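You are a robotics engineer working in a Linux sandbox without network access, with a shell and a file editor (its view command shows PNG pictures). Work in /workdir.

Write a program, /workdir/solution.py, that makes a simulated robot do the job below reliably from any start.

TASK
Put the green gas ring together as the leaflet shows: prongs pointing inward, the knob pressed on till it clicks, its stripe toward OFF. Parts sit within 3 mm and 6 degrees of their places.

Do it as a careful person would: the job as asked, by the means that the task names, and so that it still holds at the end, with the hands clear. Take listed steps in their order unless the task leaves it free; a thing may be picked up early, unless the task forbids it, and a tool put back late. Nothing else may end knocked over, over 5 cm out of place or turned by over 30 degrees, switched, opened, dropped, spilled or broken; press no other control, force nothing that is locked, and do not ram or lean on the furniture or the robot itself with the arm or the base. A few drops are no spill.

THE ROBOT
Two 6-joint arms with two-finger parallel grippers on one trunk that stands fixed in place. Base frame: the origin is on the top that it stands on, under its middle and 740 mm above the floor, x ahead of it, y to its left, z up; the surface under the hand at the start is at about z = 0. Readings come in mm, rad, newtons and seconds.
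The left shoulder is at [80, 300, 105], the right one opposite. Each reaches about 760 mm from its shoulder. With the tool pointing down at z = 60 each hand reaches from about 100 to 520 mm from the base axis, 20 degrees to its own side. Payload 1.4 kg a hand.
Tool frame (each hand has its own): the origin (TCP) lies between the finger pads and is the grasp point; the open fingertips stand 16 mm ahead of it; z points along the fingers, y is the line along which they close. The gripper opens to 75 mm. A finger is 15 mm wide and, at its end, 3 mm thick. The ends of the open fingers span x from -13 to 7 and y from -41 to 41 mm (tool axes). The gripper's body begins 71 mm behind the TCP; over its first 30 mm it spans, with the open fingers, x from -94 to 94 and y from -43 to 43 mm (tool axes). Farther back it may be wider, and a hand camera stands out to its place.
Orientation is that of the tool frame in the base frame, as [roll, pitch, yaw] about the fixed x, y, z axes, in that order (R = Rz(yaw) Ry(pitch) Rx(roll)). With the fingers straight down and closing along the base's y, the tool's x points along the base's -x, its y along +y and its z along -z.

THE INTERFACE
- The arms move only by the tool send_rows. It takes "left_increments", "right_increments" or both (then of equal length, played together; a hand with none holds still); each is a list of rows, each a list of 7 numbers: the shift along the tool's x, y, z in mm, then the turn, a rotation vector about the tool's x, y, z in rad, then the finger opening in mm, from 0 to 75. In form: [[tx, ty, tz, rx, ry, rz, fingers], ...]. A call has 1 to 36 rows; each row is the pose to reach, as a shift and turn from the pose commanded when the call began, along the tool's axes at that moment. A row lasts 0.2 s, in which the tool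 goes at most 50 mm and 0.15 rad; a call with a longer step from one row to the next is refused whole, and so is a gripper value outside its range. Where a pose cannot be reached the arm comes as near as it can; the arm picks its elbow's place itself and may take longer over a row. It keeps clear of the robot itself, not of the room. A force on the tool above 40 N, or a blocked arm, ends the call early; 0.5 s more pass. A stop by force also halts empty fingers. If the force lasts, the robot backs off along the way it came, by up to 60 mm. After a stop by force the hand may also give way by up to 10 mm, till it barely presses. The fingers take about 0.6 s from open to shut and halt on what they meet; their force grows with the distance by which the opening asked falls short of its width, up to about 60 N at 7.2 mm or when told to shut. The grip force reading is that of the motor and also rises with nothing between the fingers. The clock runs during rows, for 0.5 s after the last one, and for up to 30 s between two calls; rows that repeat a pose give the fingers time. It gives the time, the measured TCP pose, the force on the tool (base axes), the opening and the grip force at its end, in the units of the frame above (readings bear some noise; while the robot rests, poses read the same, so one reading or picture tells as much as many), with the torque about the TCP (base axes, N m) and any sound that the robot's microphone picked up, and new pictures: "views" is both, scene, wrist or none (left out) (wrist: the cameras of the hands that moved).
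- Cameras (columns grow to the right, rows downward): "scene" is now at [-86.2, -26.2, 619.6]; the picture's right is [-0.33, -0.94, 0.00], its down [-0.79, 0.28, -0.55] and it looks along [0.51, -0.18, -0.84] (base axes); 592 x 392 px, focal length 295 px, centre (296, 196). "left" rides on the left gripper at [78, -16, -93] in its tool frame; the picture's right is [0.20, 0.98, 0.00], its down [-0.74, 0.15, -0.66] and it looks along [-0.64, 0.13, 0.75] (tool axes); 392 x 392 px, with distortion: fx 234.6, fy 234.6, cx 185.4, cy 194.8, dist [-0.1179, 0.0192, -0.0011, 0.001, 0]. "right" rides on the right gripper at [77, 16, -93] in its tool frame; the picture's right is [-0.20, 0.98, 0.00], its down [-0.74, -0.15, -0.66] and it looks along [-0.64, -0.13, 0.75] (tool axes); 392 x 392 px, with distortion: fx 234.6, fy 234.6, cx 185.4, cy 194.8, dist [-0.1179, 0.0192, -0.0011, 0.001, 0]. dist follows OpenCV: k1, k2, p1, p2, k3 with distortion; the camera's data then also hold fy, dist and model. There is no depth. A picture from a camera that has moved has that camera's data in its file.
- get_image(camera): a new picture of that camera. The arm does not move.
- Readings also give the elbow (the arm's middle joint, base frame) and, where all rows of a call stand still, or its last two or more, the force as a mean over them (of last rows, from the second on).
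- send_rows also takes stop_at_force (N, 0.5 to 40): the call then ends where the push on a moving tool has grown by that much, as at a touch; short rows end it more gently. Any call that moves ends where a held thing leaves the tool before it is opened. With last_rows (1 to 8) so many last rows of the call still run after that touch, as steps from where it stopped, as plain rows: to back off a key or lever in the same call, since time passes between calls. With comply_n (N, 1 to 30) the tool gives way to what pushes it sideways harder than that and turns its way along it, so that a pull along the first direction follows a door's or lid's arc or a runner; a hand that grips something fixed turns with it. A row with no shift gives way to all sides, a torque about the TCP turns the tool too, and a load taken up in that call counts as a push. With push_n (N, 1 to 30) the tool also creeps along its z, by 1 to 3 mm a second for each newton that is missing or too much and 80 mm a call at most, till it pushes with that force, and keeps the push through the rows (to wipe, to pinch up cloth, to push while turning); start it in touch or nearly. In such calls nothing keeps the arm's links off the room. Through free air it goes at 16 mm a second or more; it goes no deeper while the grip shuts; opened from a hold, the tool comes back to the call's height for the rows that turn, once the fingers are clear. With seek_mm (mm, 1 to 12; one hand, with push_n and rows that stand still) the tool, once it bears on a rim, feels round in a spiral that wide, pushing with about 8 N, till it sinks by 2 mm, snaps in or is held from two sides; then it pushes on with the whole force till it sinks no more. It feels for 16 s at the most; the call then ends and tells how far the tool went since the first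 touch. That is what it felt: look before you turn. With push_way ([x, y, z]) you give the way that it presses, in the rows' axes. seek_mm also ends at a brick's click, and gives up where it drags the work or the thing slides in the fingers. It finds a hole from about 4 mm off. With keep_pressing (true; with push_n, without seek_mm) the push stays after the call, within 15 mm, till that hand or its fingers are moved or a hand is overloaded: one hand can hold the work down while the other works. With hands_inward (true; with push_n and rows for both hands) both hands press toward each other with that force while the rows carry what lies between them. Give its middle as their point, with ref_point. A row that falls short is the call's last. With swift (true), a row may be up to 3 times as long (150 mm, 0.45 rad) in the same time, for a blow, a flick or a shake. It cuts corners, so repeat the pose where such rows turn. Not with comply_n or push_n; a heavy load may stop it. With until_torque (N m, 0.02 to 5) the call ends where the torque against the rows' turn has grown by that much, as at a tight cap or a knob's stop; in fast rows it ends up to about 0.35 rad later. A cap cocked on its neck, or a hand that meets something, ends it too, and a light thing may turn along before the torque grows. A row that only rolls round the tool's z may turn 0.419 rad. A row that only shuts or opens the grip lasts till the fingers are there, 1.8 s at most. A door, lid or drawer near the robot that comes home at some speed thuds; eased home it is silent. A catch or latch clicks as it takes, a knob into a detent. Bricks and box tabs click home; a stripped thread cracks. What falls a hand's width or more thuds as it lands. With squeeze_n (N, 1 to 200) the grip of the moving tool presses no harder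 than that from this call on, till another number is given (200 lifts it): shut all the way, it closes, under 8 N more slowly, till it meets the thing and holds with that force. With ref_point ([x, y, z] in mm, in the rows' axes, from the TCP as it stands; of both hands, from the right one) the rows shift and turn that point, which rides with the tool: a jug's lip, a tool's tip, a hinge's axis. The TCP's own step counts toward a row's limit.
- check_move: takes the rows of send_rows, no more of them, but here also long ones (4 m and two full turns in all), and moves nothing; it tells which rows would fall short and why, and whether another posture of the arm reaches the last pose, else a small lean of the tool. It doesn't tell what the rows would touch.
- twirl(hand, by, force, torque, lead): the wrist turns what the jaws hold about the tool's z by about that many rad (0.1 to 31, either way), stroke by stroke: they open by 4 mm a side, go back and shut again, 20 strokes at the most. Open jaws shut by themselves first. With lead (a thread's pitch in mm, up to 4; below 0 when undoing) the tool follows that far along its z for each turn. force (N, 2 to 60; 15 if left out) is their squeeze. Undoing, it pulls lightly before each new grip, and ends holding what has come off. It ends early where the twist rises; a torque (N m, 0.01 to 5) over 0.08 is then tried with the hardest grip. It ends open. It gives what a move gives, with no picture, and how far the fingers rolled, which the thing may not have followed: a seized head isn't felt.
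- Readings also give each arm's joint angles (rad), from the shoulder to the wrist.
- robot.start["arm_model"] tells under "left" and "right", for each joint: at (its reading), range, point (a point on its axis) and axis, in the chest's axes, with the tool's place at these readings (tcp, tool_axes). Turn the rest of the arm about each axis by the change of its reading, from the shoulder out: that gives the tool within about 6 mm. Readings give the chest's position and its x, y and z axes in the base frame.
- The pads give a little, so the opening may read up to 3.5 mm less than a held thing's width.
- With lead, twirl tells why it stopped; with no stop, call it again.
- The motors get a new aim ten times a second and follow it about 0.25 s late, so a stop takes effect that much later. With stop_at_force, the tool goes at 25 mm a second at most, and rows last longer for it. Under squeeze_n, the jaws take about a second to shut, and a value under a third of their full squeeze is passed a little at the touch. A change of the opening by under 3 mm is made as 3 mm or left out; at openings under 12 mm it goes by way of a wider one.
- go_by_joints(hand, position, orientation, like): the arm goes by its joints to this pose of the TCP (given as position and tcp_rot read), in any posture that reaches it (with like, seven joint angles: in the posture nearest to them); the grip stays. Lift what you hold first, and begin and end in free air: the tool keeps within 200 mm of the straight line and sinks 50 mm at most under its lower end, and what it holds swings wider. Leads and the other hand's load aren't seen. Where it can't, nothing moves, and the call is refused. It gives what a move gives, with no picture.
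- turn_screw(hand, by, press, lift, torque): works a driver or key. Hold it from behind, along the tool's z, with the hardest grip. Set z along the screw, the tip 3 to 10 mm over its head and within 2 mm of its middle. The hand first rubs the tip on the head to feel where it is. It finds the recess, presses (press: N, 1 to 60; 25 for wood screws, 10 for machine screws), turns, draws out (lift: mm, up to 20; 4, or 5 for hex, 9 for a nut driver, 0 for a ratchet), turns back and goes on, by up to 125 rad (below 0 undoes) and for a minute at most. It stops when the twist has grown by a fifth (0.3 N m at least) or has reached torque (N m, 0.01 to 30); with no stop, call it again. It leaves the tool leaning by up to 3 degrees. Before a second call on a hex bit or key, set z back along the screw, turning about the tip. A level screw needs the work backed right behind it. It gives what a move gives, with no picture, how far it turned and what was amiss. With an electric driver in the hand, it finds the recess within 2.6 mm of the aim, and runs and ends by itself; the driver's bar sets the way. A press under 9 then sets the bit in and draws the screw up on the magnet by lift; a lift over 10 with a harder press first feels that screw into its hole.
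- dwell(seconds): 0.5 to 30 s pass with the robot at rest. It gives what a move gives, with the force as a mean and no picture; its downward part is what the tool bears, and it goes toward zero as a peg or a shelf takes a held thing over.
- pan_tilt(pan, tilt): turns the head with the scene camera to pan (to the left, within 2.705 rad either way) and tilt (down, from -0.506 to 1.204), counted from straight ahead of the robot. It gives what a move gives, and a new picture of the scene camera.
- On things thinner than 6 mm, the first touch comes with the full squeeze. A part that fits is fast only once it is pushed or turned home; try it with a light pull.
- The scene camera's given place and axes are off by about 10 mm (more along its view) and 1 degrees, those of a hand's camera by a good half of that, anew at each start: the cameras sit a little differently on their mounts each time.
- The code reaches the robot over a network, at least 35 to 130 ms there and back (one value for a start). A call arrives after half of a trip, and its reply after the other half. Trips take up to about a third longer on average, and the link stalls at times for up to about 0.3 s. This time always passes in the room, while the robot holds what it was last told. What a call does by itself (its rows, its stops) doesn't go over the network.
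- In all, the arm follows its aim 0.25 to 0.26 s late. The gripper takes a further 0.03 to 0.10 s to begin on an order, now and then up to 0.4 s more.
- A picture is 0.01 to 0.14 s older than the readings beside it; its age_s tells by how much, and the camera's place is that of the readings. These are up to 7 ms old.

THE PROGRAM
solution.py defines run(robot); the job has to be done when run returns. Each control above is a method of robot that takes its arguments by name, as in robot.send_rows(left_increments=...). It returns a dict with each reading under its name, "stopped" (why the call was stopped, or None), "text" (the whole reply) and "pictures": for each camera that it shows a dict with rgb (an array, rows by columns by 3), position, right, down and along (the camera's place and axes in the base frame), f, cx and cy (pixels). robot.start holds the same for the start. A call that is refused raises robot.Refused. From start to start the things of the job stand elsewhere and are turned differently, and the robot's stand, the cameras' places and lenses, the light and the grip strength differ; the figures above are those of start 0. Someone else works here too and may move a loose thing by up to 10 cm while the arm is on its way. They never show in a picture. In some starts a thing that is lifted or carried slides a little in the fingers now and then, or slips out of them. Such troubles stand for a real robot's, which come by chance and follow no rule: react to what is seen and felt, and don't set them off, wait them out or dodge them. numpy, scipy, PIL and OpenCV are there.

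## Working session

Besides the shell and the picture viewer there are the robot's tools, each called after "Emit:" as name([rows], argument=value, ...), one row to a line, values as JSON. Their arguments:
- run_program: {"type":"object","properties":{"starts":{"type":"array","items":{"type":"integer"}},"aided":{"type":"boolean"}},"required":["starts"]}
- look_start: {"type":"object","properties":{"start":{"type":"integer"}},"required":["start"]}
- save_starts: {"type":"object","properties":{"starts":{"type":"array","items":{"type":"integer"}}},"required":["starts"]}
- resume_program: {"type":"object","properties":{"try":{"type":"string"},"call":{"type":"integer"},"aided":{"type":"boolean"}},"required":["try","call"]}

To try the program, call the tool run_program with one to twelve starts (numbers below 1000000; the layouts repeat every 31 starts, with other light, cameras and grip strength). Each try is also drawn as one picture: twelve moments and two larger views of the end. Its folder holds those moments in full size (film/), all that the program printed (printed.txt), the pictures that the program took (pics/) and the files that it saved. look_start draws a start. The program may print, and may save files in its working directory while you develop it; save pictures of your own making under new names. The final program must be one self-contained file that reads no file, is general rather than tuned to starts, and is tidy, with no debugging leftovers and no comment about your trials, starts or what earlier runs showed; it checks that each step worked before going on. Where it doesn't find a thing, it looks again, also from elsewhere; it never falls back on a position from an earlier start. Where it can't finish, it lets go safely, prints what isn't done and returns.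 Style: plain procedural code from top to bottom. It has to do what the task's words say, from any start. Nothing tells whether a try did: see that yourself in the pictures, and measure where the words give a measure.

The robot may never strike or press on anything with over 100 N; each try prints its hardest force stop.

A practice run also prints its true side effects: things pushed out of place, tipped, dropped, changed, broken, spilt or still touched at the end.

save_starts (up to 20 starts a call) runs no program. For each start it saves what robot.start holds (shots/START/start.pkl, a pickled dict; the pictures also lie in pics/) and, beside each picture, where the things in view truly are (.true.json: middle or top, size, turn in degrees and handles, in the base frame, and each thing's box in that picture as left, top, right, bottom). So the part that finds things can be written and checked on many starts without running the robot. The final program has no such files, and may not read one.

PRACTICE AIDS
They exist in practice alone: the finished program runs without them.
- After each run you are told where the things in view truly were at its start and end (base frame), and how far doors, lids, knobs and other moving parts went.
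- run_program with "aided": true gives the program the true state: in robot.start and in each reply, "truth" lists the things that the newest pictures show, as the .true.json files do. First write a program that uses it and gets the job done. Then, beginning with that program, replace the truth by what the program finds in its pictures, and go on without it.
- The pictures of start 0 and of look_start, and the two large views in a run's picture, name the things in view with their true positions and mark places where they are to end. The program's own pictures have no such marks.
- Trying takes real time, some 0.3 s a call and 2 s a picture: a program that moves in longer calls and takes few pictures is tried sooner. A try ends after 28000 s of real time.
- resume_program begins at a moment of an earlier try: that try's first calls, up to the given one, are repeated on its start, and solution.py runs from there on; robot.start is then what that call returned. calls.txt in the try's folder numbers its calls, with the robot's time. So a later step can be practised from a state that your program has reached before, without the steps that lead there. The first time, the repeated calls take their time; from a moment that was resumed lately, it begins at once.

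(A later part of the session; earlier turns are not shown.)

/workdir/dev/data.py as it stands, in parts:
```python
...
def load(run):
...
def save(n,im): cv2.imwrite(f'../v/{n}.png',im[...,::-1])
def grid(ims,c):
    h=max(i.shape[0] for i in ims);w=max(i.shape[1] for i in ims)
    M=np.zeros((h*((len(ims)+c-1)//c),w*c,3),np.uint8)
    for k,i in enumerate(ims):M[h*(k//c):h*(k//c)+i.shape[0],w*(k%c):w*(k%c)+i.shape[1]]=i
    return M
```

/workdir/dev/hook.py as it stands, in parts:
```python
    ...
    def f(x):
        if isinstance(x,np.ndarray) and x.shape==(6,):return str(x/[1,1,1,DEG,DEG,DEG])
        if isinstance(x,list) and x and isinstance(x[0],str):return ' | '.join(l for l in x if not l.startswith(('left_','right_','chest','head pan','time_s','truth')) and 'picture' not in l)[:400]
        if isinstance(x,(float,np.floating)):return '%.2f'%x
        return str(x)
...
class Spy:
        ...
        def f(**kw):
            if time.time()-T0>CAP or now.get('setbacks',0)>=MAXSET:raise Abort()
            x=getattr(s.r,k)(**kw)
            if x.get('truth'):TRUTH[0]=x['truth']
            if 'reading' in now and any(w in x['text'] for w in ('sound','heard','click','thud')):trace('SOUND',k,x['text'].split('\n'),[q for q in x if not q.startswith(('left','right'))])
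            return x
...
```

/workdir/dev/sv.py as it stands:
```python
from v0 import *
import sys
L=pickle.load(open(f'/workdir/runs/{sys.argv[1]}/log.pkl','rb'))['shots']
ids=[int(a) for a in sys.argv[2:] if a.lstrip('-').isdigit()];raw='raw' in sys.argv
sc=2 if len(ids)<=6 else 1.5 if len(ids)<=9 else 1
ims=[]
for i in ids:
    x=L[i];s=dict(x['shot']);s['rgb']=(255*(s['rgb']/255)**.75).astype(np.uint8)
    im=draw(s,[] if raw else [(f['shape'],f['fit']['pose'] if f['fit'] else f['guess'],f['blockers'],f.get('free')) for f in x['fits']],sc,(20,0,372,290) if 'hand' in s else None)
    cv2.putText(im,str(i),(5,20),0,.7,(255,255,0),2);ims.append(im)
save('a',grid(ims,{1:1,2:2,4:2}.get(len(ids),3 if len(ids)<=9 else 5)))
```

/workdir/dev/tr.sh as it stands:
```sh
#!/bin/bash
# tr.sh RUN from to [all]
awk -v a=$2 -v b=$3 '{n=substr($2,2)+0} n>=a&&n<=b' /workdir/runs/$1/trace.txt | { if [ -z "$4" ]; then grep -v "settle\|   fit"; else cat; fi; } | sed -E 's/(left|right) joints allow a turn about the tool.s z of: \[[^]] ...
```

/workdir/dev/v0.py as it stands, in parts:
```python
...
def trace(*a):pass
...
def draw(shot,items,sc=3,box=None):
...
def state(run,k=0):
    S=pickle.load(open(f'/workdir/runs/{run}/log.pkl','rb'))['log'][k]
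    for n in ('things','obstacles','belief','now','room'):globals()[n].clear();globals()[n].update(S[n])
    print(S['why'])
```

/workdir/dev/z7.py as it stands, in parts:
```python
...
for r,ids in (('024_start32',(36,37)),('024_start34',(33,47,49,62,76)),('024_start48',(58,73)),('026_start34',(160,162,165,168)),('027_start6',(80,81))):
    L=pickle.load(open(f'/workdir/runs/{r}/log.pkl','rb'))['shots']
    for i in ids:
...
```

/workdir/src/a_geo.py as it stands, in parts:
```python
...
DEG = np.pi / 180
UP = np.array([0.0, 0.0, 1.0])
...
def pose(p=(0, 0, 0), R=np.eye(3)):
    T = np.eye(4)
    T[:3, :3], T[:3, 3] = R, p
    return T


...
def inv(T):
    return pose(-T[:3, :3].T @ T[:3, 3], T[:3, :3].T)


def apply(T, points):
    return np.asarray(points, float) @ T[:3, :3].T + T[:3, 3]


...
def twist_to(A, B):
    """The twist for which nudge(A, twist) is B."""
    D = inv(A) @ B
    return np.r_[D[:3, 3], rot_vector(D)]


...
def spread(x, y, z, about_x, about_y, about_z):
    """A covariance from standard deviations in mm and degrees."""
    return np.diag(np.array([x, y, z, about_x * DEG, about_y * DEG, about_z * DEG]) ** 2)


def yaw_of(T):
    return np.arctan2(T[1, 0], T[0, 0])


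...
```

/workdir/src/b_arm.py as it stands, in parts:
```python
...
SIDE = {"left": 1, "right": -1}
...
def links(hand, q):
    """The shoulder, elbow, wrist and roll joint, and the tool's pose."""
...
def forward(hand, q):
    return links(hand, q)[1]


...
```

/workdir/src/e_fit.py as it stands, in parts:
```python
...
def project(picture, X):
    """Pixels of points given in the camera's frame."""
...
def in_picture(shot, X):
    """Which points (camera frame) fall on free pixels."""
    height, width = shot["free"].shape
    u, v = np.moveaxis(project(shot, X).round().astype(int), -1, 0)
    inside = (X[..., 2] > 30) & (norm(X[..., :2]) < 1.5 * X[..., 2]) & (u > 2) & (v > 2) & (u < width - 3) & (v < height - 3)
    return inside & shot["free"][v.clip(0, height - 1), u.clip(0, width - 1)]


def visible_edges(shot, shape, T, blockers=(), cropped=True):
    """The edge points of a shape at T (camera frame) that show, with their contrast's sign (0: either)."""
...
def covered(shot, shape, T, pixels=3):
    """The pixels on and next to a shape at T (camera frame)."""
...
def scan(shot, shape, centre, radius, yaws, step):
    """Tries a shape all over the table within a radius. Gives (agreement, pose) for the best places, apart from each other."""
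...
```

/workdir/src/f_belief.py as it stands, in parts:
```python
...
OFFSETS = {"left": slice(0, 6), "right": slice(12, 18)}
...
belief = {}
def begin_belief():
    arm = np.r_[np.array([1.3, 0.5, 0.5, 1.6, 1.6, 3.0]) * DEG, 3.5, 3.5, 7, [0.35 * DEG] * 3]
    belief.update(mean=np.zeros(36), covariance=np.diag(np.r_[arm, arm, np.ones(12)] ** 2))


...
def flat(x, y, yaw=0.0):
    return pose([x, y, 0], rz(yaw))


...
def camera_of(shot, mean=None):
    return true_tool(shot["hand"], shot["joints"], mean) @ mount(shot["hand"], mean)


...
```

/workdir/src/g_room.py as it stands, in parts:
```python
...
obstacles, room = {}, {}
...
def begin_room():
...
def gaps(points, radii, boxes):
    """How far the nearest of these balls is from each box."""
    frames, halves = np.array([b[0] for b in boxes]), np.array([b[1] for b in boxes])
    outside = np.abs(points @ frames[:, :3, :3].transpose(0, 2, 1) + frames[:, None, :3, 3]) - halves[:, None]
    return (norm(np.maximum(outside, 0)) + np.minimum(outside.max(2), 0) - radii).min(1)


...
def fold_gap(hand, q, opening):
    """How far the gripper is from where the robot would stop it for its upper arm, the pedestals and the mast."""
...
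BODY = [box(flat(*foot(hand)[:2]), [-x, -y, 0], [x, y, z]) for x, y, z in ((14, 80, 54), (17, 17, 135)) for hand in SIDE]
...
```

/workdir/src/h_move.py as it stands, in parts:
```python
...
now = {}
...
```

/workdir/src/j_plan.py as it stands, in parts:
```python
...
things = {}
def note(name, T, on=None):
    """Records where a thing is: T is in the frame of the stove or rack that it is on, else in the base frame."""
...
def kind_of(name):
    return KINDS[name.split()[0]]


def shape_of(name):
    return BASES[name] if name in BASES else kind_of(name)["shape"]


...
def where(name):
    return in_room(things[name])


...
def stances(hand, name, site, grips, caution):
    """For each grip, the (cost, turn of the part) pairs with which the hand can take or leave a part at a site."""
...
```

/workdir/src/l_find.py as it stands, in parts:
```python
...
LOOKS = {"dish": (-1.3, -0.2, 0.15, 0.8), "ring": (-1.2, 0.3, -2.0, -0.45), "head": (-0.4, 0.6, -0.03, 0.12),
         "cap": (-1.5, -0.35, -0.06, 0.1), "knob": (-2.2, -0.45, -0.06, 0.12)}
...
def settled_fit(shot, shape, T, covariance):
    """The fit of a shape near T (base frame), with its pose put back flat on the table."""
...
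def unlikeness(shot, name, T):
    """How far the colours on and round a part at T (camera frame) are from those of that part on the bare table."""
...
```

```bash
cd /workdir/dev; export OMP_NUM_THREADS=1 OPENBLAS_NUM_THREADS=1; cat > q33.py <<'E'
from v0 import *
L=pickle.load(open('/workdir/runs/030_start144/log.pkl','rb'))['shots']
for i in list(range(6,22,3))+list(range(44,60)):
    print(i,[t['centre'] for t in L[i].get('truth') or [] if 'flame' in t['name']],L[i]['shot'].get('hand'),L[i]['shot'].get('joints'))
state('030_start144',0);print(now['last place']['ring'])
state('030_start144',1);print(where('ring')[:3,3],now['caution'],belief['mean'][OFFSETS['left']]/DEG)
g=kind_of('ring')['grips']
for p in [where('ring')[:2,3],(-9,212),(-5,227)]:
  note('ring',flat(*p))
  for c in (1,.5,.25,0):
    for h in SIDE:
        S=stances(h,'ring',things['ring'],g,c)
        print(p,c,h,sorted([(round(f[0][0],1),round(-np.arcsin(x['pose'][2,0])/DEG),x['opening'],round(f[0][1]/DEG)) for x,f in zip(g,S) if f])[:4])
E
python3 q33.py | sed 's/np.float64//g'; python3 sv.py 030_start144 46 47 50 52
```

```text
6 [] None None
9 [[-9.0, 212.0, 7.0]] left [-2.2  -0.01  1.01  1.5   1.56 -0.  ]
12 [[-9.0, 212.0, 7.0]] left [ 0.61 -0.23  1.82  1.43  1.66  1.55]
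15 [[-9.0, 212.0, 7.0]] right [-1.15 -0.    1.    1.5   1.57 -0.  ]
18 [[-9.0, 212.0, 7.0]] right [1.08 0.29 1.52 0.7  1.47 0.05]
21 [[-9.0, 212.0, 7.0]] left [-0.12  0.14  1.7   1.31  1.76  1.2 ]
44 [[-9.0, 212.0, 7.0]] left [0.38 0.13 1.88 1.19 1.49 0.63]
45 [[-9.0, 212.0, 7.0]] left [0.38 0.13 1.77 1.3  1.49 0.63]
46 [[-9.0, 212.0, 7.0]] right [1.75 0.73 0.85 1.16 1.67 1.03]
47 [[-9.0, 212.0, 7.0]] right [1.79 0.69 1.13 0.74 1.79 0.44]
48 [[-9.0, 212.0, 7.0]] right [1.8  0.64 1.29 0.57 1.79 0.43]
49 [[-9.0, 212.0, 7.0]] right [1.8  0.64 1.29 0.57 1.79 0.43]
50 [[-9.0, 212.0, 7.0]] right [1.8  0.64 1.29 0.57 1.8  0.43]
51 [[-9.0, 212.0, 7.0]] right [1.81 0.64 1.29 0.56 1.8  0.44]
52 [[-8.0, 214.0, 7.0]] right [1.82 0.64 1.39 0.41 1.81 0.43]
53 [[-8.0, 214.0, 7.0]] right [1.78 0.55 1.41 0.46 1.69 0.23]
54 [[-8.0, 214.0, 7.0]] right [1.79 0.55 1.49 0.32 1.67 0.22]
55 [[-8.0, 214.0, 7.0]] right [1.79 0.55 1.49 0.32 1.67 0.22]
56 [[-8.0, 214.0, 7.0]] right [1.79 0.55 1.49 0.32 1.67 0.22]
57 [[-8.0, 214.0, 7.0]] right [1.79 0.55 1.49 0.32 1.67 0.22]
58 [[-10.0, 223.0, 7.0]] right [1.79 0.57 1.58 0.12 1.68 0.22]
59 [[-9.0, 221.0, 7.0]] right [1.79 0.65 1.18 0.68 1.8  0.41]
lost sight of the ring
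[ -7.26 234.21   0.  ]
the fingers do not come round the ring
[  4.44 224.46   0.  ] 0.5 [ 3.14 -0.2  -1.02 -3.22  3.77 -0.29]
[  4.44 224.46] 1 left []
[  4.44 224.46] 1 right [((2.3), 39, 64, 84), ((2.4), 34, 64, 72), ((2.9), 34, 74, 72), ((3.1), 39, 74, 84)]
[  4.44 224.46] 0.5 left []
[  4.44 224.46] 0.5 right [((2.1), 39, 64, 84), ((2.3), 34, 64, 72), ((2.6), 34, 74, 72), ((2.6), 39, 74, 84)]
[  4.44 224.46] 0.25 left []
[  4.44 224.46] 0.25 right [((2.0), 39, 64, 84), ((2.2), 34, 64, 72), ((2.4), 39, 74, 84), ((2.5), 34, 74, 72)]
[  4.44 224.46] 0 left []
[  4.44 224.46] 0 right [((1.9), 39, 64, 84), ((2.2), 34, 64, 72), ((2.3), 39, 74, 84), ((2.4), 34, 74, 72)]
(-9, 212) 1 left [((3.7), -27, 64, 168), ((3.8), -34, 64, 216), ((3.8), -34, 74, 216), ((3.9), -27, 74, 168)]
(-9, 212) 1 right [((1.8), 29, 64, 84), ((1.9), 29, 74, 84), ((2.6), 23, 64, 132), ((2.6), 34, 64, 96)]
(-9, 212) 0.5 left [((2.8), -27, 64, 168), ((2.9), -27, 74, 168), ((3.0), -34, 64, 216), ((3.0), -34, 74, 216)]
(-9, 212) 0.5 right [((1.7), 29, 64, 84), ((1.8), 29, 74, 84), ((2.4), 23, 64, 132), ((2.5), 34, 64, 96)]
(-9, 212) 0.25 left [((2.5), -27, 64, 168), ((2.6), -27, 74, 168), ((2.8), -34, 64, 216), ((2.8), -34, 74, 216)]
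(-9, 212) 0.25 right [((1.7), 29, 64, 84), ((1.8), 29, 74, 84), ((2.3), 23, 64, 132), ((2.4), 34, 64, 96)]
(-9, 212) 0 left [((2.3), -27, 64, 168), ((2.4), -27, 74, 168), ((2.6), -34, 64, 216), ((2.6), -34, 74, 216)]
(-9, 212) 0 right [((1.6), 29, 64, 84), ((1.7), 29, 74, 84), ((2.2), 23, 64, 132), ((2.3), 34, 64, 144)]
(-5, 227) 1 left []
(-5, 227) 1 right [((2.6), 34, 64, 84), ((2.7), 39, 64, 96), ((2.8), 34, 74, 84), ((3.2), 39, 74, 96)]
(-5, 227) 0.5 left [((18.2), -34, 64, 216)]
(-5, 227) 0.5 right [((2.4), 39, 64, 96), ((2.5), 34, 64, 84), ((2.7), 34, 74, 84), ((2.7), 39, 74, 96)]
(-5, 227) 0.25 left [((8.5), -34, 64, 216)]
(-5, 227) 0.25 right [((2.3), 39, 64, 96), ((2.5), 34, 64, 84), ((2.6), 34, 74, 84), ((2.6), 39, 74, 96)]
(-5, 227) 0 left [((5.8), -34, 64, 216), ((9.3), -34, 74, 216)]
(-5, 227) 0 right [((2.3), 39, 64, 96), ((2.5), 34, 64, 84), ((2.5), 39, 74, 96), ((2.6), 34, 74, 84)]
```

View /workdir/v/a.png

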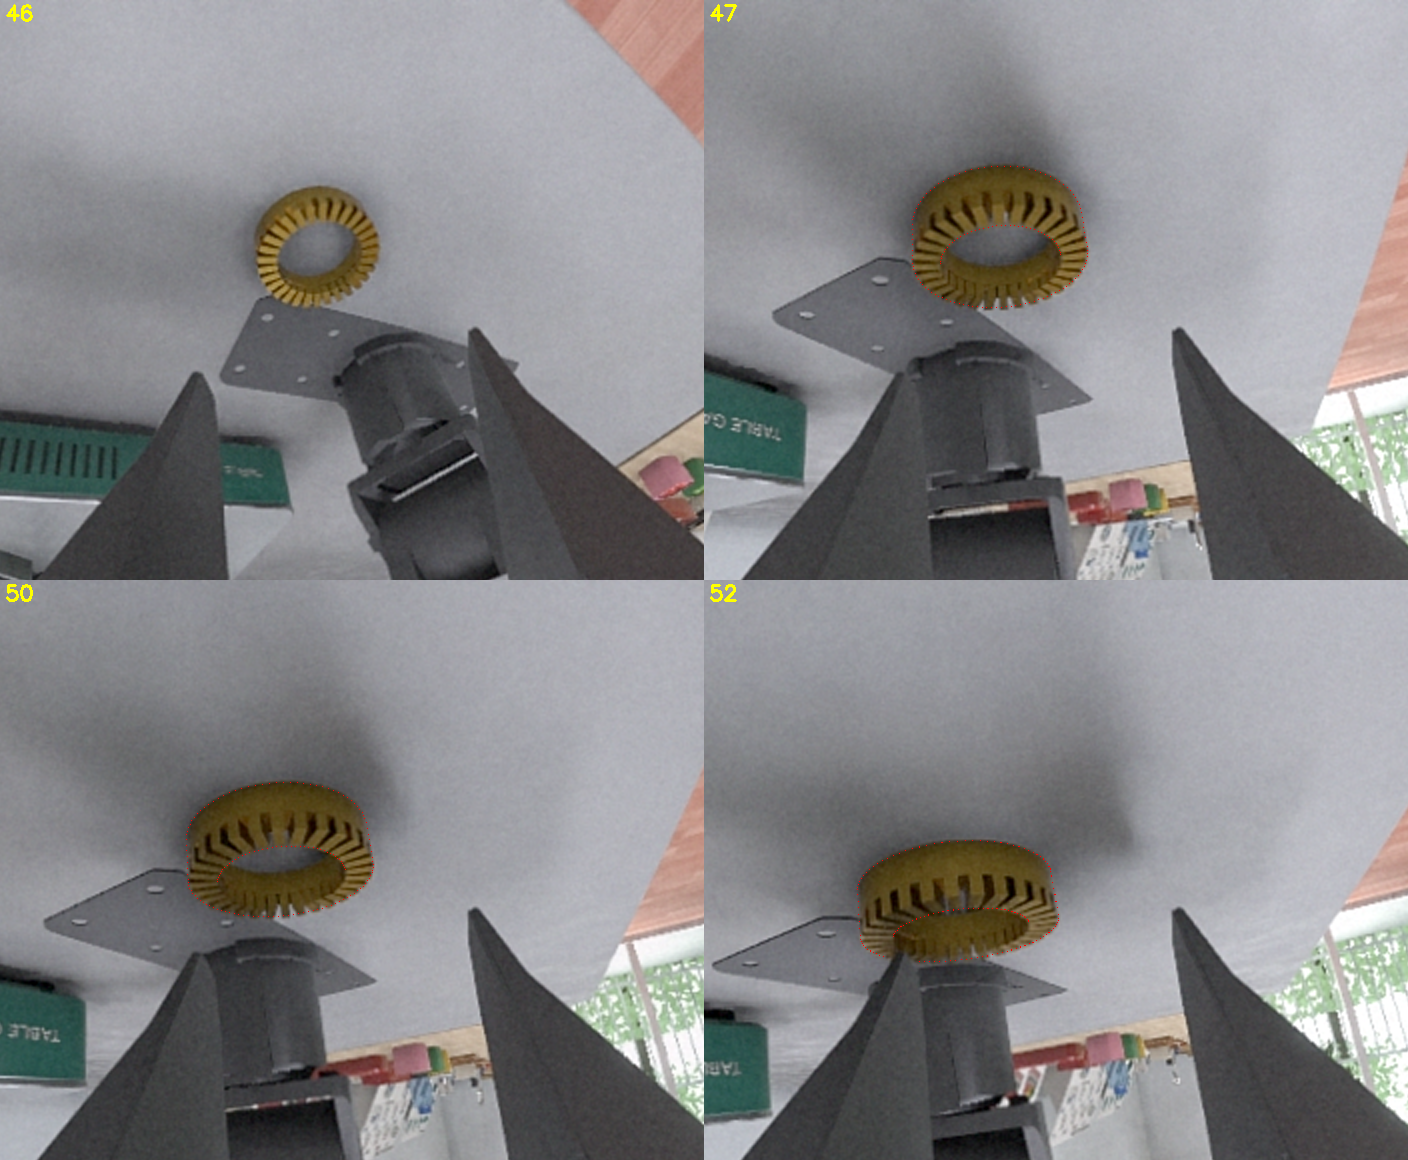

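```bash
cd /workdir/dev; export OMP_NUM_THREADS=1 OPENBLAS_NUM_THREADS=1; cat > q34.py <<'E'
from v0 import *
for d in sorted(glob.glob('/workdir/runs/030*')+glob.glob('/workdir/runs/028*')):
    P=pickle.load(open(d+'/log.pkl','rb'));S=P['log'][-1]
    t=[t for s in P['shots'] for t in s.get('truth') or [] if 'body' in t['name']][-1]
    T=flat(*t['centre'][:2],(t['yaw']+90)*DEG)@pose([8,0,0]);U=S['things']['stove']['pose'];F=S['room']['frame'];m=S['belief']['mean']
    print(d[-12:],T[:2,3].round(),'head',(F-T)[:2,3].round(),'end',(U-T)[:2,3].round(),round((yaw_of(U)-yaw_of(T))/DEG,1),''.join(h[0] for h in S['now']['calibrated']),(m[0:6]/DEG).round(1),(m[12:18]/DEG).round(1))
E
python3 q34.py
```

```text
028_start100 [274. -84.] head [8. 8.] end [-5. -7.] -1.9 rl [ 1.2  0.3 -0.2 -0.5  0.5 -0.3] [-0.7  0.2 -0.2  2.6  0.8 -1.5]
028_start103 [264. 111.] head [  2. -17.] end [ 1. -1.] -0.5 rl [ 0.8  0.6 -0.7  0.6  2.2  3.1] [-0.8  0.3 -0.2  1.5 -0.2  2. ]
028_start105 [293.  -4.] head [16. -3.] end [-1. -5.] -1.2 rl [ 1.6 -0.  -0.1 -1.   1.1  0.7] [-0.4  0.7 -0.5  2.6  2.3 -2.7]
028_start114 [320.   5.] head [-0. -1.] end [3. 1.] 0.9 rl [-1.2  0.6 -0.6  1.6 -0.5  2.3] [ 1.1  0.4 -0.8 -0.8  0.3 -3.8]
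028_start115 [337. -12.] head [-5. 18.] end [-1. -1.] 0.9 rl [-1.5 -0.1  0.   1.8 -2.1  3.2] [ 1.1  0.2 -0.5  0.1  1.2 -5.6]
028_start117 [272. 256.] head [ -5. -19.] end [11. -6.] -0.5 rl [-0.2  0.3 -0.8 -1.6 -1.9  2.8] [-1.2  0.   0.2  1.1  0.8 -3.5]
028_start118 [273. 370.] head [-15.   5.] end [11.  1.] 0.7 l [-0.6 -0.  -0.7 -1.9  0.3  2.8] [0. 0. 0. 0. 0. 0.]
028_start119 [ 361. -151.] head [ 2. -9.] end [ -1. -10.] -1.9 rl [ 1.6 -0.2 -0.  -2.  -0.5  0.2] [-1.8  0.3 -0.6  2.2  0.9  0.3]
028_start122 [ 298. -187.] head [ -9. -31.] end [-2. -2.] -0.8 rl [-0.1  0.2  0.3  1.2  0.2  2.5] [-1.1  0.4 -0.4  1.6 -1.5 -0.2]
/028_start93 [ 317. -188.] head [ 1. 16.] end [ 7. -0.] -0.1 rl [ 1.8  0.1 -0.5 -1.9  2.5 -1.6] [ 0.2  0.2 -0.9 -0.8  0.  -4.1]
/028_start94 [335. 528.] head [-3. 31.] end [-9.  1.] 0.1 l [-0.2 -0.   0.   2.6 -1.  -1.6] [0. 0. 0. 0. 0. 0.]
/028_start97 [352.  20.] head [ 9. -5.] end [-7.  5.] 1.1 rl [-2.1  0.5  0.2  3.2 -1.7 -2.1] [ 0.6 -0.1  0.4  0.5  0.2  2.9]
030_start125 [335. 528.] head [-2. 40.] end [-20.  14.] 2.5 l [-2.9  0.1 -0.   2.6 -0.9 -2.1] [0. 0. 0. 0. 0. 0.]
030_start131 [274. -84.] head [26.  4.] end [ 0. -6.] -0.8 rl [ 0.8  0.5 -0.5 -0.4  0.5  0.7] [-1.3  0.5 -0.2  2.2  0.5 -2.9]
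030_start134 [264. 111.] head [  6. -10.] end [ 3. -2.] -0.5 rl [ 0.5  0.8 -0.8  0.1  2.   2.8] [-1.   0.1  0.1  1.3 -0.1  2. ]
030_start137 [345. 112.] head [  3. -24.] end [-3.  6.] 1.3 rl [-0.9  0.6 -0.4  2.5  1.6 -0.3] [ 2.  -0.4 -0.1 -1.6  1.5  2.2]
030_start140 [308. 387.] head [-3. 18.] end [-6. -0.] 0.8 rl [-1.4  0.1 -0.3  1.7 -2.8  2.1] [0. 0. 0. 0. 0. 0.]
030_start142 [268. 394.] head [-21. -10.] end [  2. -10.] -1.8 rl [ 0.7  0.2 -0.6  0.8 -3.6  2.3] [0. 0. 0. 0. 0. 0.]
030_start143 [320. 405.] head [-21.  -6.] end [ 3. -1.] 0.2 rl [-0.7  0.2 -0.5  0.1 -2.1 -0.9] [0. 0. 0. 0. 0. 0.]
030_start144 [284. 165.] head [-13.  -9.] end [12. -5.] -0.9 rl [ 3.3 -0.2 -1.  -3.2  3.8 -0.4] [-3.5  1.4 -0.1  4.   0.6 -1. ]
030_start149 [273. 370.] head [-4.  2.] end [12.  2.] 1.0 rl [-0.7  0.1 -0.7 -2.   0.4  2.8] [0. 0. 0. 0. 0. 0.]
030_start151 [329.  50.] head [-9.  5.] end [-0. -3.] -0.5 rl [ 0.7  0.3 -0.7  0.3  0.5  0.1] [-0.1  0.2 -0.3  1.3  1.9  1.1]
030_start152 [309. 188.] head [-2. 27.] end [-4. -0.] -0.1 rl [ 0.2  0.3 -0.6  1.7  1.1  0.5] [0.1 0.2 0.3 2.2 1.5 0.8]
030_start154 [270.  55.] head [15. -0.] end [-2.  7.] 2.0 rl [-3.1  0.7 -0.1  3.4 -2.3 -0.5] [ 1.1 -0.1 -0.1 -1.2 -1.9  0.4]
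```

```bash
cd /workdir/runs; grep -h "no reach" 02[6-8]*/trace.txt 030*/trace.txt | sed -E 's/.*(the arm would meet [a-z'"'"' ]*|joint[a-z ]*|beyond[a-z ]*).*/\1/' | cut -c1-60 | sort | uniq -c | sort -rn | head; grep -h "no reach" 030_start144/trace.txt | cut -c1-250 | head -20; grep -h "no reach" 030_start131/trace.txt | cut -c1-250 | head
```

```text
   1523 the arm would meet the robot's body
     84 the arm would meet the robot's b
     32 the arm would meet the other arm
      3 joint 
955 #70   no reach right [1.76, 0.61, 1.53, 0.25, 1.71, 0.21] 4 right hand would fall short: row 4 (row 4: the arm would meet the robot's body; short by 11.0 mm and 0.0 rad; no clear posture reaches the last pose from here; it does with the tool turn
1055 #76   no reach right [1.79, 0.64, 1.47, 0.32, 1.85, 0.4] 4 right hand would fall short: row 4 (row 4: the arm would meet the robot's body; short by 6.0 mm and 0.0 rad; no clear posture reaches the last pose from here)
1055 #76   no reach right [1.79, 0.64, 1.47, 0.32, 1.85, 0.4] 5 right hand would fall short: row 5 (row 5: the arm would meet the robot's body; short by 8.0 mm and 0.0 rad; no clear posture reaches the last pose from here)
1055 #76   no reach right [1.79, 0.64, 1.47, 0.32, 1.85, 0.4] 6 right hand would fall short: row 6 (row 6: the arm would meet the robot's body; short by 6.0 mm and 0.0 rad; no clear posture reaches the last pose from here)
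1058 #76   no reach right [1.76, 0.61, 1.52, 0.25, 1.71, 0.2] 4 right hand would fall short: row 4 (row 4: the arm would meet the robot's body; short by 18.0 mm and 0.0 rad; no clear posture reaches the last pose from here; it does with the tool turn
1058 #76   no reach right [1.76, 0.61, 1.52, 0.25, 1.71, 0.2] 5 right hand would fall short: row 5 (row 5: the arm would meet the robot's body; short by 20.0 mm and 0.0 rad; no clear posture reaches the last pose from here; it does with the tool turn
1058 #76   no reach right [1.76, 0.61, 1.52, 0.25, 1.71, 0.2] 6 right hand would fall short: row 6 (row 6: the arm would meet the robot's body; short by 18.0 mm and 0.0 rad; no clear posture reaches the last pose from here; it does with the tool turn
321 #43   no reach left [1.47, 0.19, 2.26, 1.16, 1.46, 0.2] 10 left hand would fall short: row 9, 10 (row 9: the arm would meet the robot's body; short by 26.0 mm and 0.0 rad; no clear posture reaches the last pose from here; it does with the tool tu
321 #43   no reach left [1.47, 0.19, 2.26, 1.16, 1.46, 0.2] 10 left hand would fall short: row 9, 10 (row 9: the arm would meet the robot's body; short by 27.0 mm and 0.0 rad; no clear posture reaches the last pose from here; it does with the tool tu
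321 #43   no reach left [1.47, 0.19, 2.26, 1.16, 1.46, 0.2] 12 left hand would fall short: row 11, 12 (row 11: the arm would meet the robot's body; short by 25.0 mm and 0.0 rad; no clear posture reaches the last pose from here; it does with the tool 
323 #43   no reach left [1.45, 0.32, 2.19, 1.22, 1.44, 0.18] 10 left hand would fall short: row 9, 10 (row 9: the arm would meet the robot's body; short by 25.0 mm and 0.0 rad; no clear posture reaches the last pose from here; it does with the tool t
323 #43   no reach left [1.45, 0.32, 2.19, 1.22, 1.44, 0.18] 10 left hand would fall short: row 9, 10 (row 9: the arm would meet the robot's body; short by 24.0 mm and 0.0 rad; no clear posture reaches the last pose from here; it does with the tool t
323 #43   no reach left [1.45, 0.32, 2.19, 1.22, 1.44, 0.18] 11 left hand would fall short: row 10, 11 (row 10: the arm would meet the robot's body; short by 23.0 mm and 0.0 rad; no clear posture reaches the last pose from here; it does with the tool
325 #43   no reach left [1.52, -0.13, 2.44, 1.01, 1.52, 0.28] 9 left hand would fall short: row 8, 9 (row 8: the arm would meet the robot's body; short by 30.0 mm and 0.0 rad; no clear posture reaches the last pose from here; it does with the tool tu
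325 #43   no reach left [1.52, -0.13, 2.44, 1.01, 1.52, 0.28] 9 left hand would fall short: row 8, 9 (row 8: the arm would meet the robot's body; short by 31.0 mm and 0.0 rad; no clear posture reaches the last pose from here; it does with the tool tu
325 #43   no reach left [1.52, -0.13, 2.44, 1.01, 1.52, 0.28] 11 left hand would fall short: row 10, 11 (row 10: the arm would meet the robot's body; short by 31.0 mm and 0.0 rad; no clear posture reaches the last pose from here; it does with the too
327 #43   no reach left [1.49, 0.04, 2.34, 1.09, 1.48, 0.24] 9 left hand would fall short: row 8, 9 (row 8: the arm would meet the robot's body; short by 28.0 mm and 0.0 rad; another posture of the arm reaches the last pose)
```

```bash
cd /workdir/dev; export OMP_NUM_THREADS=1 OPENBLAS_NUM_THREADS=1; cat > q35.py <<'E'
from v0 import *
import re
begin_room();begin_belief()
def mast_gap(hand,q):
    (sh,el,wr,ro),T=links(hand,q)
    f=lambda P:gaps(P,0,[BODY[-1]])[0]
    return f(np.linspace(sh,el,20)),f(np.linspace(el,wr,20)),f(ro[None])
for q in ([1.79,.69,1.13,.74,1.79,.44],[1.8,.64,1.29,.57,1.79,.43],[1.82,.64,1.39,.41,1.81,.43],[1.78,.55,1.41,.46,1.69,.23],[1.79,.55,1.49,.32,1.67,.22],[1.79,.57,1.58,.12,1.68,.22],[1.79,.65,1.18,.68,1.8,.41]):
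    q=np.array(q);print(np.round(mast_gap('right',q)),round(fold_gap('right',q,74)),[round(x) for x in gaps(apply(forward('right',q),np.array([[82,19,-119],[-43,0,-156]])),0,BODY)])
seen=set()
for f in sorted(glob.glob('/workdir/runs/030*/trace.txt')+glob.glob('/workdir/runs/028*/trace.txt')):
    for l in open(f):
        m=re.search(r'no reach (\w+) (\[.*?\]) (\d+) .*short: row (.*?) \(row (\d+): the arm would meet the robot.s body; short by ([\d.]+)',l)
        if m and (m[2] not in seen) and int(m[5])>=int(m[3])-1:
            seen.add(m[2]);q=np.array(eval(m[2]));g=mast_gap(m[1],q);fg=fold_gap(m[1],q,74),fold_gap(m[1],q,30)
            if fg[0]>0 and np.random.rand()<0.5:print(f[14:26],m[1],q,m[3],m[5],m[6],np.round(g),np.round(fg))
E
python3 q35.py | head -90; W=200 ./tr.sh 030_start131 43 49 | grep -v "no reach" | head -20; grep -c "no reach" ../runs/030*/trace.txt | tr '\n' ' '
```

```text
[148.  70. 166.] 22 [197, 360, 172, 409, 130, 121]
[159.  64. 156.] 22 [193, 353, 170, 406, 119, 124]
[157.  52. 153.] 29 [185, 357, 167, 412, 119, 138]
[181.  72. 144.] 24 [186, 331, 179, 383, 97, 95]
[180.  64. 141.] 27 [180, 333, 174, 388, 92, 105]
[175.  56. 142.] 23 [168, 342, 163, 401, 96, 123]
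[157.  72. 161.] 25 [196, 358, 178, 407, 129, 118]
030_start131 left [1.45 0.32 2.19 1.22 1.44 0.18] 10 9 25.0 [254. 125. 107.] [ 8. 14.]
317 #43 placed head 0.71 290 [ 0.05 -0.15  0.7   0.43 -0.5  -0.  ]
349 #44 LEG ring right 10.00 34 54 stove [0. 0.]
374 #47 grip ring [ 1.63 -1.91 -0.47  0.63  0.62 -0.1 ]
378 #48 grip ring [-0.01  0.9  -0.5  -0.07 -0.04  0.16]
382 #49    true [11.1 -1.1 19.2] [-1.7 -3.8 -9. ] 2 -89.00 52.90
382 #49    held ring 0.72 0.71
382 #49 SETBACK no way to carry the ring
../runs/030_start125/trace.txt:0 ../runs/030_start131/trace.txt:12 ../runs/030_start134/trace.txt:0 ../runs/030_start137/trace.txt:0 ../runs/030_start140/trace.txt:0 ../runs/030_start142/trace.txt:26 ../runs/030_start143/trace.txt:0 ../runs/030_start144/trace.txt:7 ../runs/030_start149/trace.txt:4 ../runs/030_start151/trace.txt:0 ../runs/030_start152/trace.txt:0 ../runs/030_start154/trace.txt:0 
```

```bash
cd /workdir/dev; export OMP_NUM_THREADS=1 OPENBLAS_NUM_THREADS=1; cat > q36.py <<'E'
from v0 import *
begin_room();begin_belief()
for d in sorted(glob.glob('/workdir/runs/030*')+glob.glob('/workdir/runs/02[78]*')):
    P=pickle.load(open(d+'/log.pkl','rb'));R=[]
    for i,s in enumerate(P['shots']):
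        s=s['shot']
        if 'hand' in s:
            (sh,el,wr,ro),T=links(s['hand'],s['joints']);R.append((round(gaps(np.linspace(el,wr,20),0,[BODY[-1]])[0]),i))
    if min(R)[0]<100:print(d[-12:],sorted(R)[:6])
E
python3 q36.py; W=200 ./tr.sh 030_start142 8 56 | grep -v "no reach" | head -60
```

```text
030_start131 [(79, 47), (80, 48), (83, 45), (84, 49), (85, 46), (95, 44)]
030_start144 [(53, 52), (56, 58), (56, 64), (57, 82), (58, 70), (58, 76)]
97 #13 FOUND stove st 269,383 ra 307,136 ca 114,151 ri 200,580 di 337,732 kn 513,505 he 49,591
97 #13 FIND rack
102 #14   spot rack rack 0.70
102 #14 FOUND rack [324. 143.] -9
102 #14 FIND dish
111 #15   spot dish dish 0.84
111 #15 FOUND dish [339. 731.] 0
111 #15 FIND ring
120 #16   spot ring ring 0.78 head 0.69 dish 0.51
120 #16 FOUND ring [208. 578.] 0
120 #16 FIND cap
128 #17   spot cap cap 0.61
128 #17 FOUND cap [125. 163.] 0
128 #17 FIND knob
137 #18   spot knob 
144 #19   spot knob 
223 #28   spot knob 
223 #28   spot knob 
229 #29   spot knob ring 0.69 dish 0.60
235 #30   spot knob dish 0.56
242 #31   spot knob head 0.33
250 #32   spot knob dish 0.70
260 #33   spot knob ring 0.73 dish 0.62 head 0.61
267 #34   spot knob ring 0.86
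273 #35   spot knob 
282 #36   spot knob ring 0.67 dish 0.60
293 #37   spot knob knob 0.32
299 #38   spot knob 
308 #39   spot knob ring 0.87 head 0.62
316 #40   spot knob 
329 #41   spot knob 
342 #42   spot knob head 0.70
355 #43   spot knob cap 0.78
362 #44   spot knob cap 0.82
375 #45   spot knob 
382 #46   spot knob 
397 #47   spot knob 
412 #48   spot knob 
430 #49   spot knob cap 0.56
456 #52   spot knob 
485 #53   spot knob 
511 #54   spot knob 
511 #54 SETBACK the knob is nowhere to be seen
527 #55 LEG dish left 6.94 8 3 stove [0. 0.]
```

```bash
cd /workdir/dev; export OMP_NUM_THREADS=1 OPENBLAS_NUM_THREADS=1; cat > q37.py <<'E'
from v0 import *
import sys
run,nm=sys.argv[1:3];ids=[int(a) for a in sys.argv[3:]]
state(run,0);L=pickle.load(open(f'/workdir/runs/{run}/log.pkl','rb'))['shots']
c=[t['centre'] for s in L for t in s.get('truth') or [] if nm in t['name']][0]
ims=[]
for i,x in enumerate(L[:ids[1]]):
    if i<ids[0]:continue
    s=x['shot'];C=s['camera'] if 'camera' in s else camera_of(s);X=apply(inv(C),[c])
    if in_picture(dict(s,free=np.ones_like(s['free'])),X)[0]:
        u,v=project(s,X)[0];im=s['rgb'].copy();im[~s['free']]//=2
        im=cv2.resize(cv2.getRectSubPix(im,(140,140),(u,v)),None,fx=2,fy=2,interpolation=cv2.INTER_CUBIC);cv2.putText(im,str(i),(5,20),0,.7,(255,255,0),2);ims.append(im)
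save('a',grid(ims,6))
E
python3 q37.py 030_start142 knob 0 55
```

```text
the knob is nowhere to be seen
```

View /workdir/v/a.png

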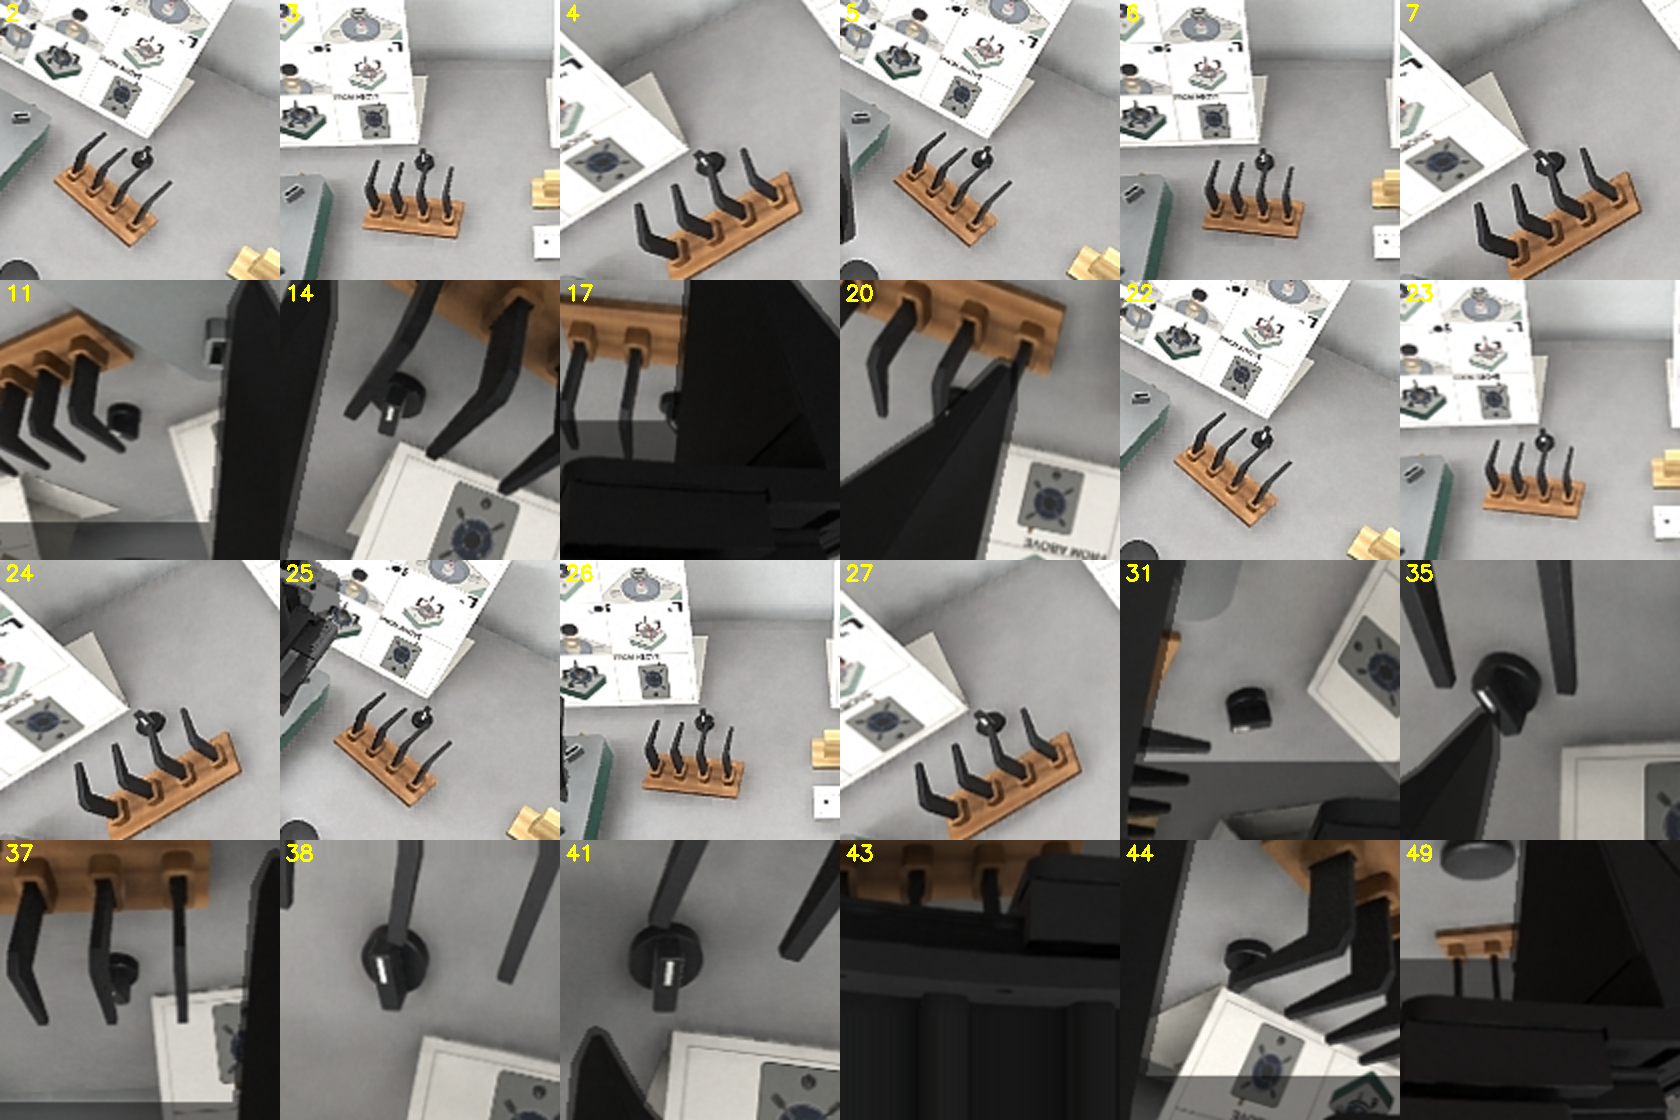

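```bash
cd /workdir/dev; export OMP_NUM_THREADS=1 OPENBLAS_NUM_THREADS=1; cat > q38.py <<'E'
from v0 import *
run='030_start142';state(run,0);L=pickle.load(open(f'/workdir/runs/{run}/log.pkl','rb'))['shots']
print(things.keys(),room['back']);c=np.array([440,145,0.])
print({n:round(gaps(c[None]+30*UP,0,[obstacles[n]])[0]) for n in ("stove", "leaflet", "wall")})
for i in (2,3,4,31,35,38,41):
    s=dict(L[i]['shot']);s.setdefault('camera',camera_of(s) if 'hand' in s else None)
    view=inv(s['camera'])
    for name, site in things.items():
        if name in obstacles and (name not in LOOKS or site["on"]):s["free"] = s["free"] & ~covered(s, shape_of(name), view @ where(name), 2)
    for sc,T in scan(s,shape_of('knob'),c,260,np.arange(0,360,45)*DEG,4):
        fit=settled_fit(s,shape_of('knob'),T,spread(4,4,4,1,1,22))
        if fit:print(i,round(sc,2),T[:2,3],round(fit['share'],2),round(fit['amount']/visible_edges(s,shape_of('knob'),fit['pose'],cropped=False)['weight'].sum(),2),round(unlikeness(s,'knob',fit['pose']),2))
E
python3 q38.py; grep -h "leaflet" ../runs/030*/trace.txt | cut -c1-100
```

```text
the knob is nowhere to be seen
dict_keys(['prong 0', 'prong 1', 'prong 2', 'prong 3', 'stove', 'rack', 'cap', 'ring', 'dish', 'knob', 'head']) 150
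{'stove': 153, 'leaflet': -34, 'wall': 112}
2 0.42 [524. 241.] 0.36 1.01 0.29
2 0.41 [524. 369.] 0.56 1.0 0.43
2 0.38 [492. 393.] 0.54 0.99 0.19
2 0.37 [664. 273.] 0.6 1.0 0.11
3 0.42 [496. 249.] 0.39 1.0 0.34
3 0.36 [504. 381.] 0.5 1.0 0.44
3 0.35 [624. 285.] 0.49 1.0 0.24
3 0.33 [496. 349.] 0.46 1.0 0.18
4 0.37 [516. 277.] 0.4 1.01 0.46
4 0.36 [500. 269.] 0.45 1.03 0.4
4 0.33 [512. 257.] 0.37 1.01 0.39
4 0.32 [636. 313.] 0.41 1.0 0.19
31 0.58 [436. 137.] 0.77 1.0 0.0
31 0.38 [544. 177.] 0.35 1.0 0.32
31 0.33 [560. 153.] 0.31 1.0 0.36
31 0.32 [580. 169.] 0.29 1.0 0.56
35 0.48 [432. 137.] 0.65 0.84 0.0
35 0.37 [564. 221.] 0.42 1.0 0.36
35 0.33 [600. 241.] 0.36 1.0 0.59
35 0.33 [520. 213.] 0.38 1.01 0.5
38 0.48 [436. 137.] 0.81 0.92 0.02
38 0.38 [556. 237.] 0.47 1.0 0.31
38 0.38 [584. 257.] 0.35 1.0 0.26
38 0.32 [520. 221.] 0.39 1.0 0.29
41 0.42 [436. 137.] 0.82 0.96 0.02
41 0.35 [560. 261.] 0.41 1.0 0.36
41 0.32 [592. 289.] 0.31 1.0 0.28
41 0.3 [516. 229.] 0.34 1.0 0.56
102 #14   leaflet 0.55 [502.52 503.44] [549.11 485.24]
102 #14   leaflet 0.86 [ 511.58 -103.65] [ 484.94 -100.01]
98 #14   leaflet 0.78 [495.18 110.23] [490.01 127.8 ]
99 #14   leaflet 0.57 [523.98  61.6 ] [572.34  23.01]
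102 #14   leaflet 0.90 [471.86 499.11] [490.42 492.75]
100 #14   leaflet 0.84 [489.54 303.57] [514.07 303.15]
96 #14   leaflet 0.53 [460.48 171.89] [482.59 192.6 ]
101 #14   leaflet 0.82 [456.25 355.85] [464.94 353.31]
129 #19   leaflet 0.55 [492.37  -2.46] [497.88  -4.47]
101 #14   leaflet 0.90 [479.05 247.11] [495.43 238.16]
97 #14   leaflet 0.77 [461.06 142.07] [438.57 149.79]
```

```bash
cd /workdir/dev; export OMP_NUM_THREADS=1 OPENBLAS_NUM_THREADS=1; cat > q39.py <<'E'
from v0 import *
import re
def leaf_truth(P):
    st=[t for s in P['shots'] for t in s.get('truth') or [] if 'body' in t['name']][0]
    for s in P['shots']:
        for t in s.get('truth') or []:
            if t['name']=='leaflet' and abs(t['centre'][1]-st['centre'][1])<250:return flat(*t['centre'][:2],(t['yaw']+90)*DEG)@pose([-96,0,0]),flat(*st['centre'][:2],(st['yaw']+90)*DEG)@pose([8,0,0])
if __name__=='__main__':
  for d in sorted(glob.glob('/workdir/runs/030*')+glob.glob('/workdir/runs/02[78]*')):
    P=pickle.load(open(d+'/log.pkl','rb'));S=P['log'][-1];T,St=leaf_truth(P)
    l=[x for x in open(d+'/trace.txt') if '  leaflet' in x]
    U=S['things'].get('leaflet',{}).get('pose')
    print(d[-12:],'true rel stove',twist_to(St,T)[:2].round(),round(twist_to(St,T)[5]/DEG),'err',None if U is None else (twist_to(T,U)[:2].round(),round(twist_to(T,U)[5]/DEG)),l and l[0].strip()[-52:],T[:2,3].round())
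E
python3 q39.py
```

```text
/027_start11 true rel stove [159. -14.] -4 err (array([ 54., -48.]), -1) 8 #14   leaflet 0.55 [537.68 420.66] [566.39 392.82] [512. 440.]
/027_start14 true rel stove [194.  22.] 5 err (array([25., 13.]), -1) 7 #14   leaflet 0.62 [516.94 420.16] [536.4  430.39] [512. 415.]
/027_start15 true rel stove [193. -28.] 8 err (array([14., -3.]), 0) 0 #14   leaflet 0.59 [544.85 374.69] [532.25 366.47] [518. 369.]
s/027_start2 true rel stove [184. -14.] 7 err (array([8., 5.]), 1) 3 #14   leaflet 0.56 [549.99  78.59] [533.87  72.  ] [526.  67.]
/027_start20 true rel stove [177.  19.] -1 err (array([20.,  5.]), 1) 4 #14   leaflet 0.71 [469.48 209.25] [481.18 188.17] [461. 184.]
/027_start23 true rel stove [169. -19.] -8 err (array([12.,  6.]), -1) 6 #14   leaflet 0.54 [527.63 109.91] [528.68 112.  ] [516. 106.]
s/027_start5 true rel stove [232. -56.] 0 err (array([-8., -4.]), 0) 6 #14   leaflet 0.86 [503.98 377.99] [502.93 369.46] [511. 373.]
s/027_start6 true rel stove [197.  42.] -2 err (array([12., -6.]), 2) 5 #26   leaflet 0.70 [517.94 -44.42] [529.31 -59.11] [517. -53.]
/027_start65 true rel stove [173. -16.] 6 err (array([34., 16.]), -1) 5 #14   leaflet 0.62 [520.86  65.05] [542.97  90.63] [509.  75.]
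/027_start70 true rel stove [154.  48.] 3 err (array([-1., -4.]), 1) 5 #14   leaflet 0.73 [490.81 183.55] [502.85 181.89] [504. 186.]
/027_start79 true rel stove [160. -14.] 0 err (array([ 25., -26.]), 0) 7 #19   leaflet 0.62 [520.85  -7.57] [519.9  -20.99] [484. -22.]
s/027_start9 true rel stove [176.  75.] 7 err (array([18.,  0.]), -1) 8 #14   leaflet 0.52 [515.29 452.46] [517.64 457.22] [500. 456.]
028_start100 true rel stove [205.  41.] 8 err (array([-0., -5.]), -2) 8 #14   leaflet 0.83 [505.35 -81.59] [482.59 -91.62] [483. -86.]
028_start103 true rel stove [220.  20.] 1 err (array([-1., -4.]), 0) 0 #14   leaflet 0.79 [499.77 105.14] [484.31 119.09] [485. 123.]
028_start105 true rel stove [205. -23.] -6 err (array([  6., -16.]), -1) 2 #14   leaflet 0.85 [515.38 -38.31] [501.   -51.46] [497. -35.]
028_start114 true rel stove [172. -70.] 1 err (array([8., 2.]), 1) 0 #19   leaflet 0.86 [494.76 -70.57] [500.08 -62.12] [492. -65.]
028_start115 true rel stove [152. 127.] 1 err (array([-4.,  7.]), 0) 4 #14   leaflet 0.87 [490.86 130.14] [487.26 118.77] [491. 112.]
028_start117 true rel stove [181.  30.] -4 err (array([ 11., -10.]), -1) 4 #14   leaflet 0.83 [454.08 272.16] [463.37 267.98] [454. 279.]
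028_start118 true rel stove [179. -27.] -4 err (array([11., -2.]), 1) 8 #22   leaflet 0.84 [456.47 362.11] [464.48 352.9 ] [453. 355.]Traceback (most recent call last):
  File "/workdir/dev/q39.py", line 10, in <module>
    P=pickle.load(open(d+'/log.pkl','rb'));S=P['log'][-1];T,St=leaf_truth(P)
                                                          ^^^^
TypeError: cannot unpack non-iterable NoneType object
```

```bash
cd /workdir/dev; export OMP_NUM_THREADS=1 OPENBLAS_NUM_THREADS=1; cat > q40.py <<'E'
from q39 import *
ims=[]
for r in '027_start11 027_start14 027_start65 027_start79 030_start125 030_start137 030_start149 027_start9 028_start115'.split():
    P=pickle.load(open(f'/workdir/runs/{r}/log.pkl','rb'))
    l=[x for x in open(f'/workdir/runs/{r}/trace.txt') if '  leaflet' in x][0];i=int(l.split()[1][1:]);x=P['shots'][i]
    im=draw(x['shot'],[(f['shape'],f['fit']['pose']) for f in x['fits'][-1:] if f['fit']],1.5,(0,0,392,292));cv2.putText(im,r,(5,20),0,.7,(255,0,255),2);ims.append(im)
save('a',grid(ims,3))
E
python3 q40.py
```

```text
(no output)
```

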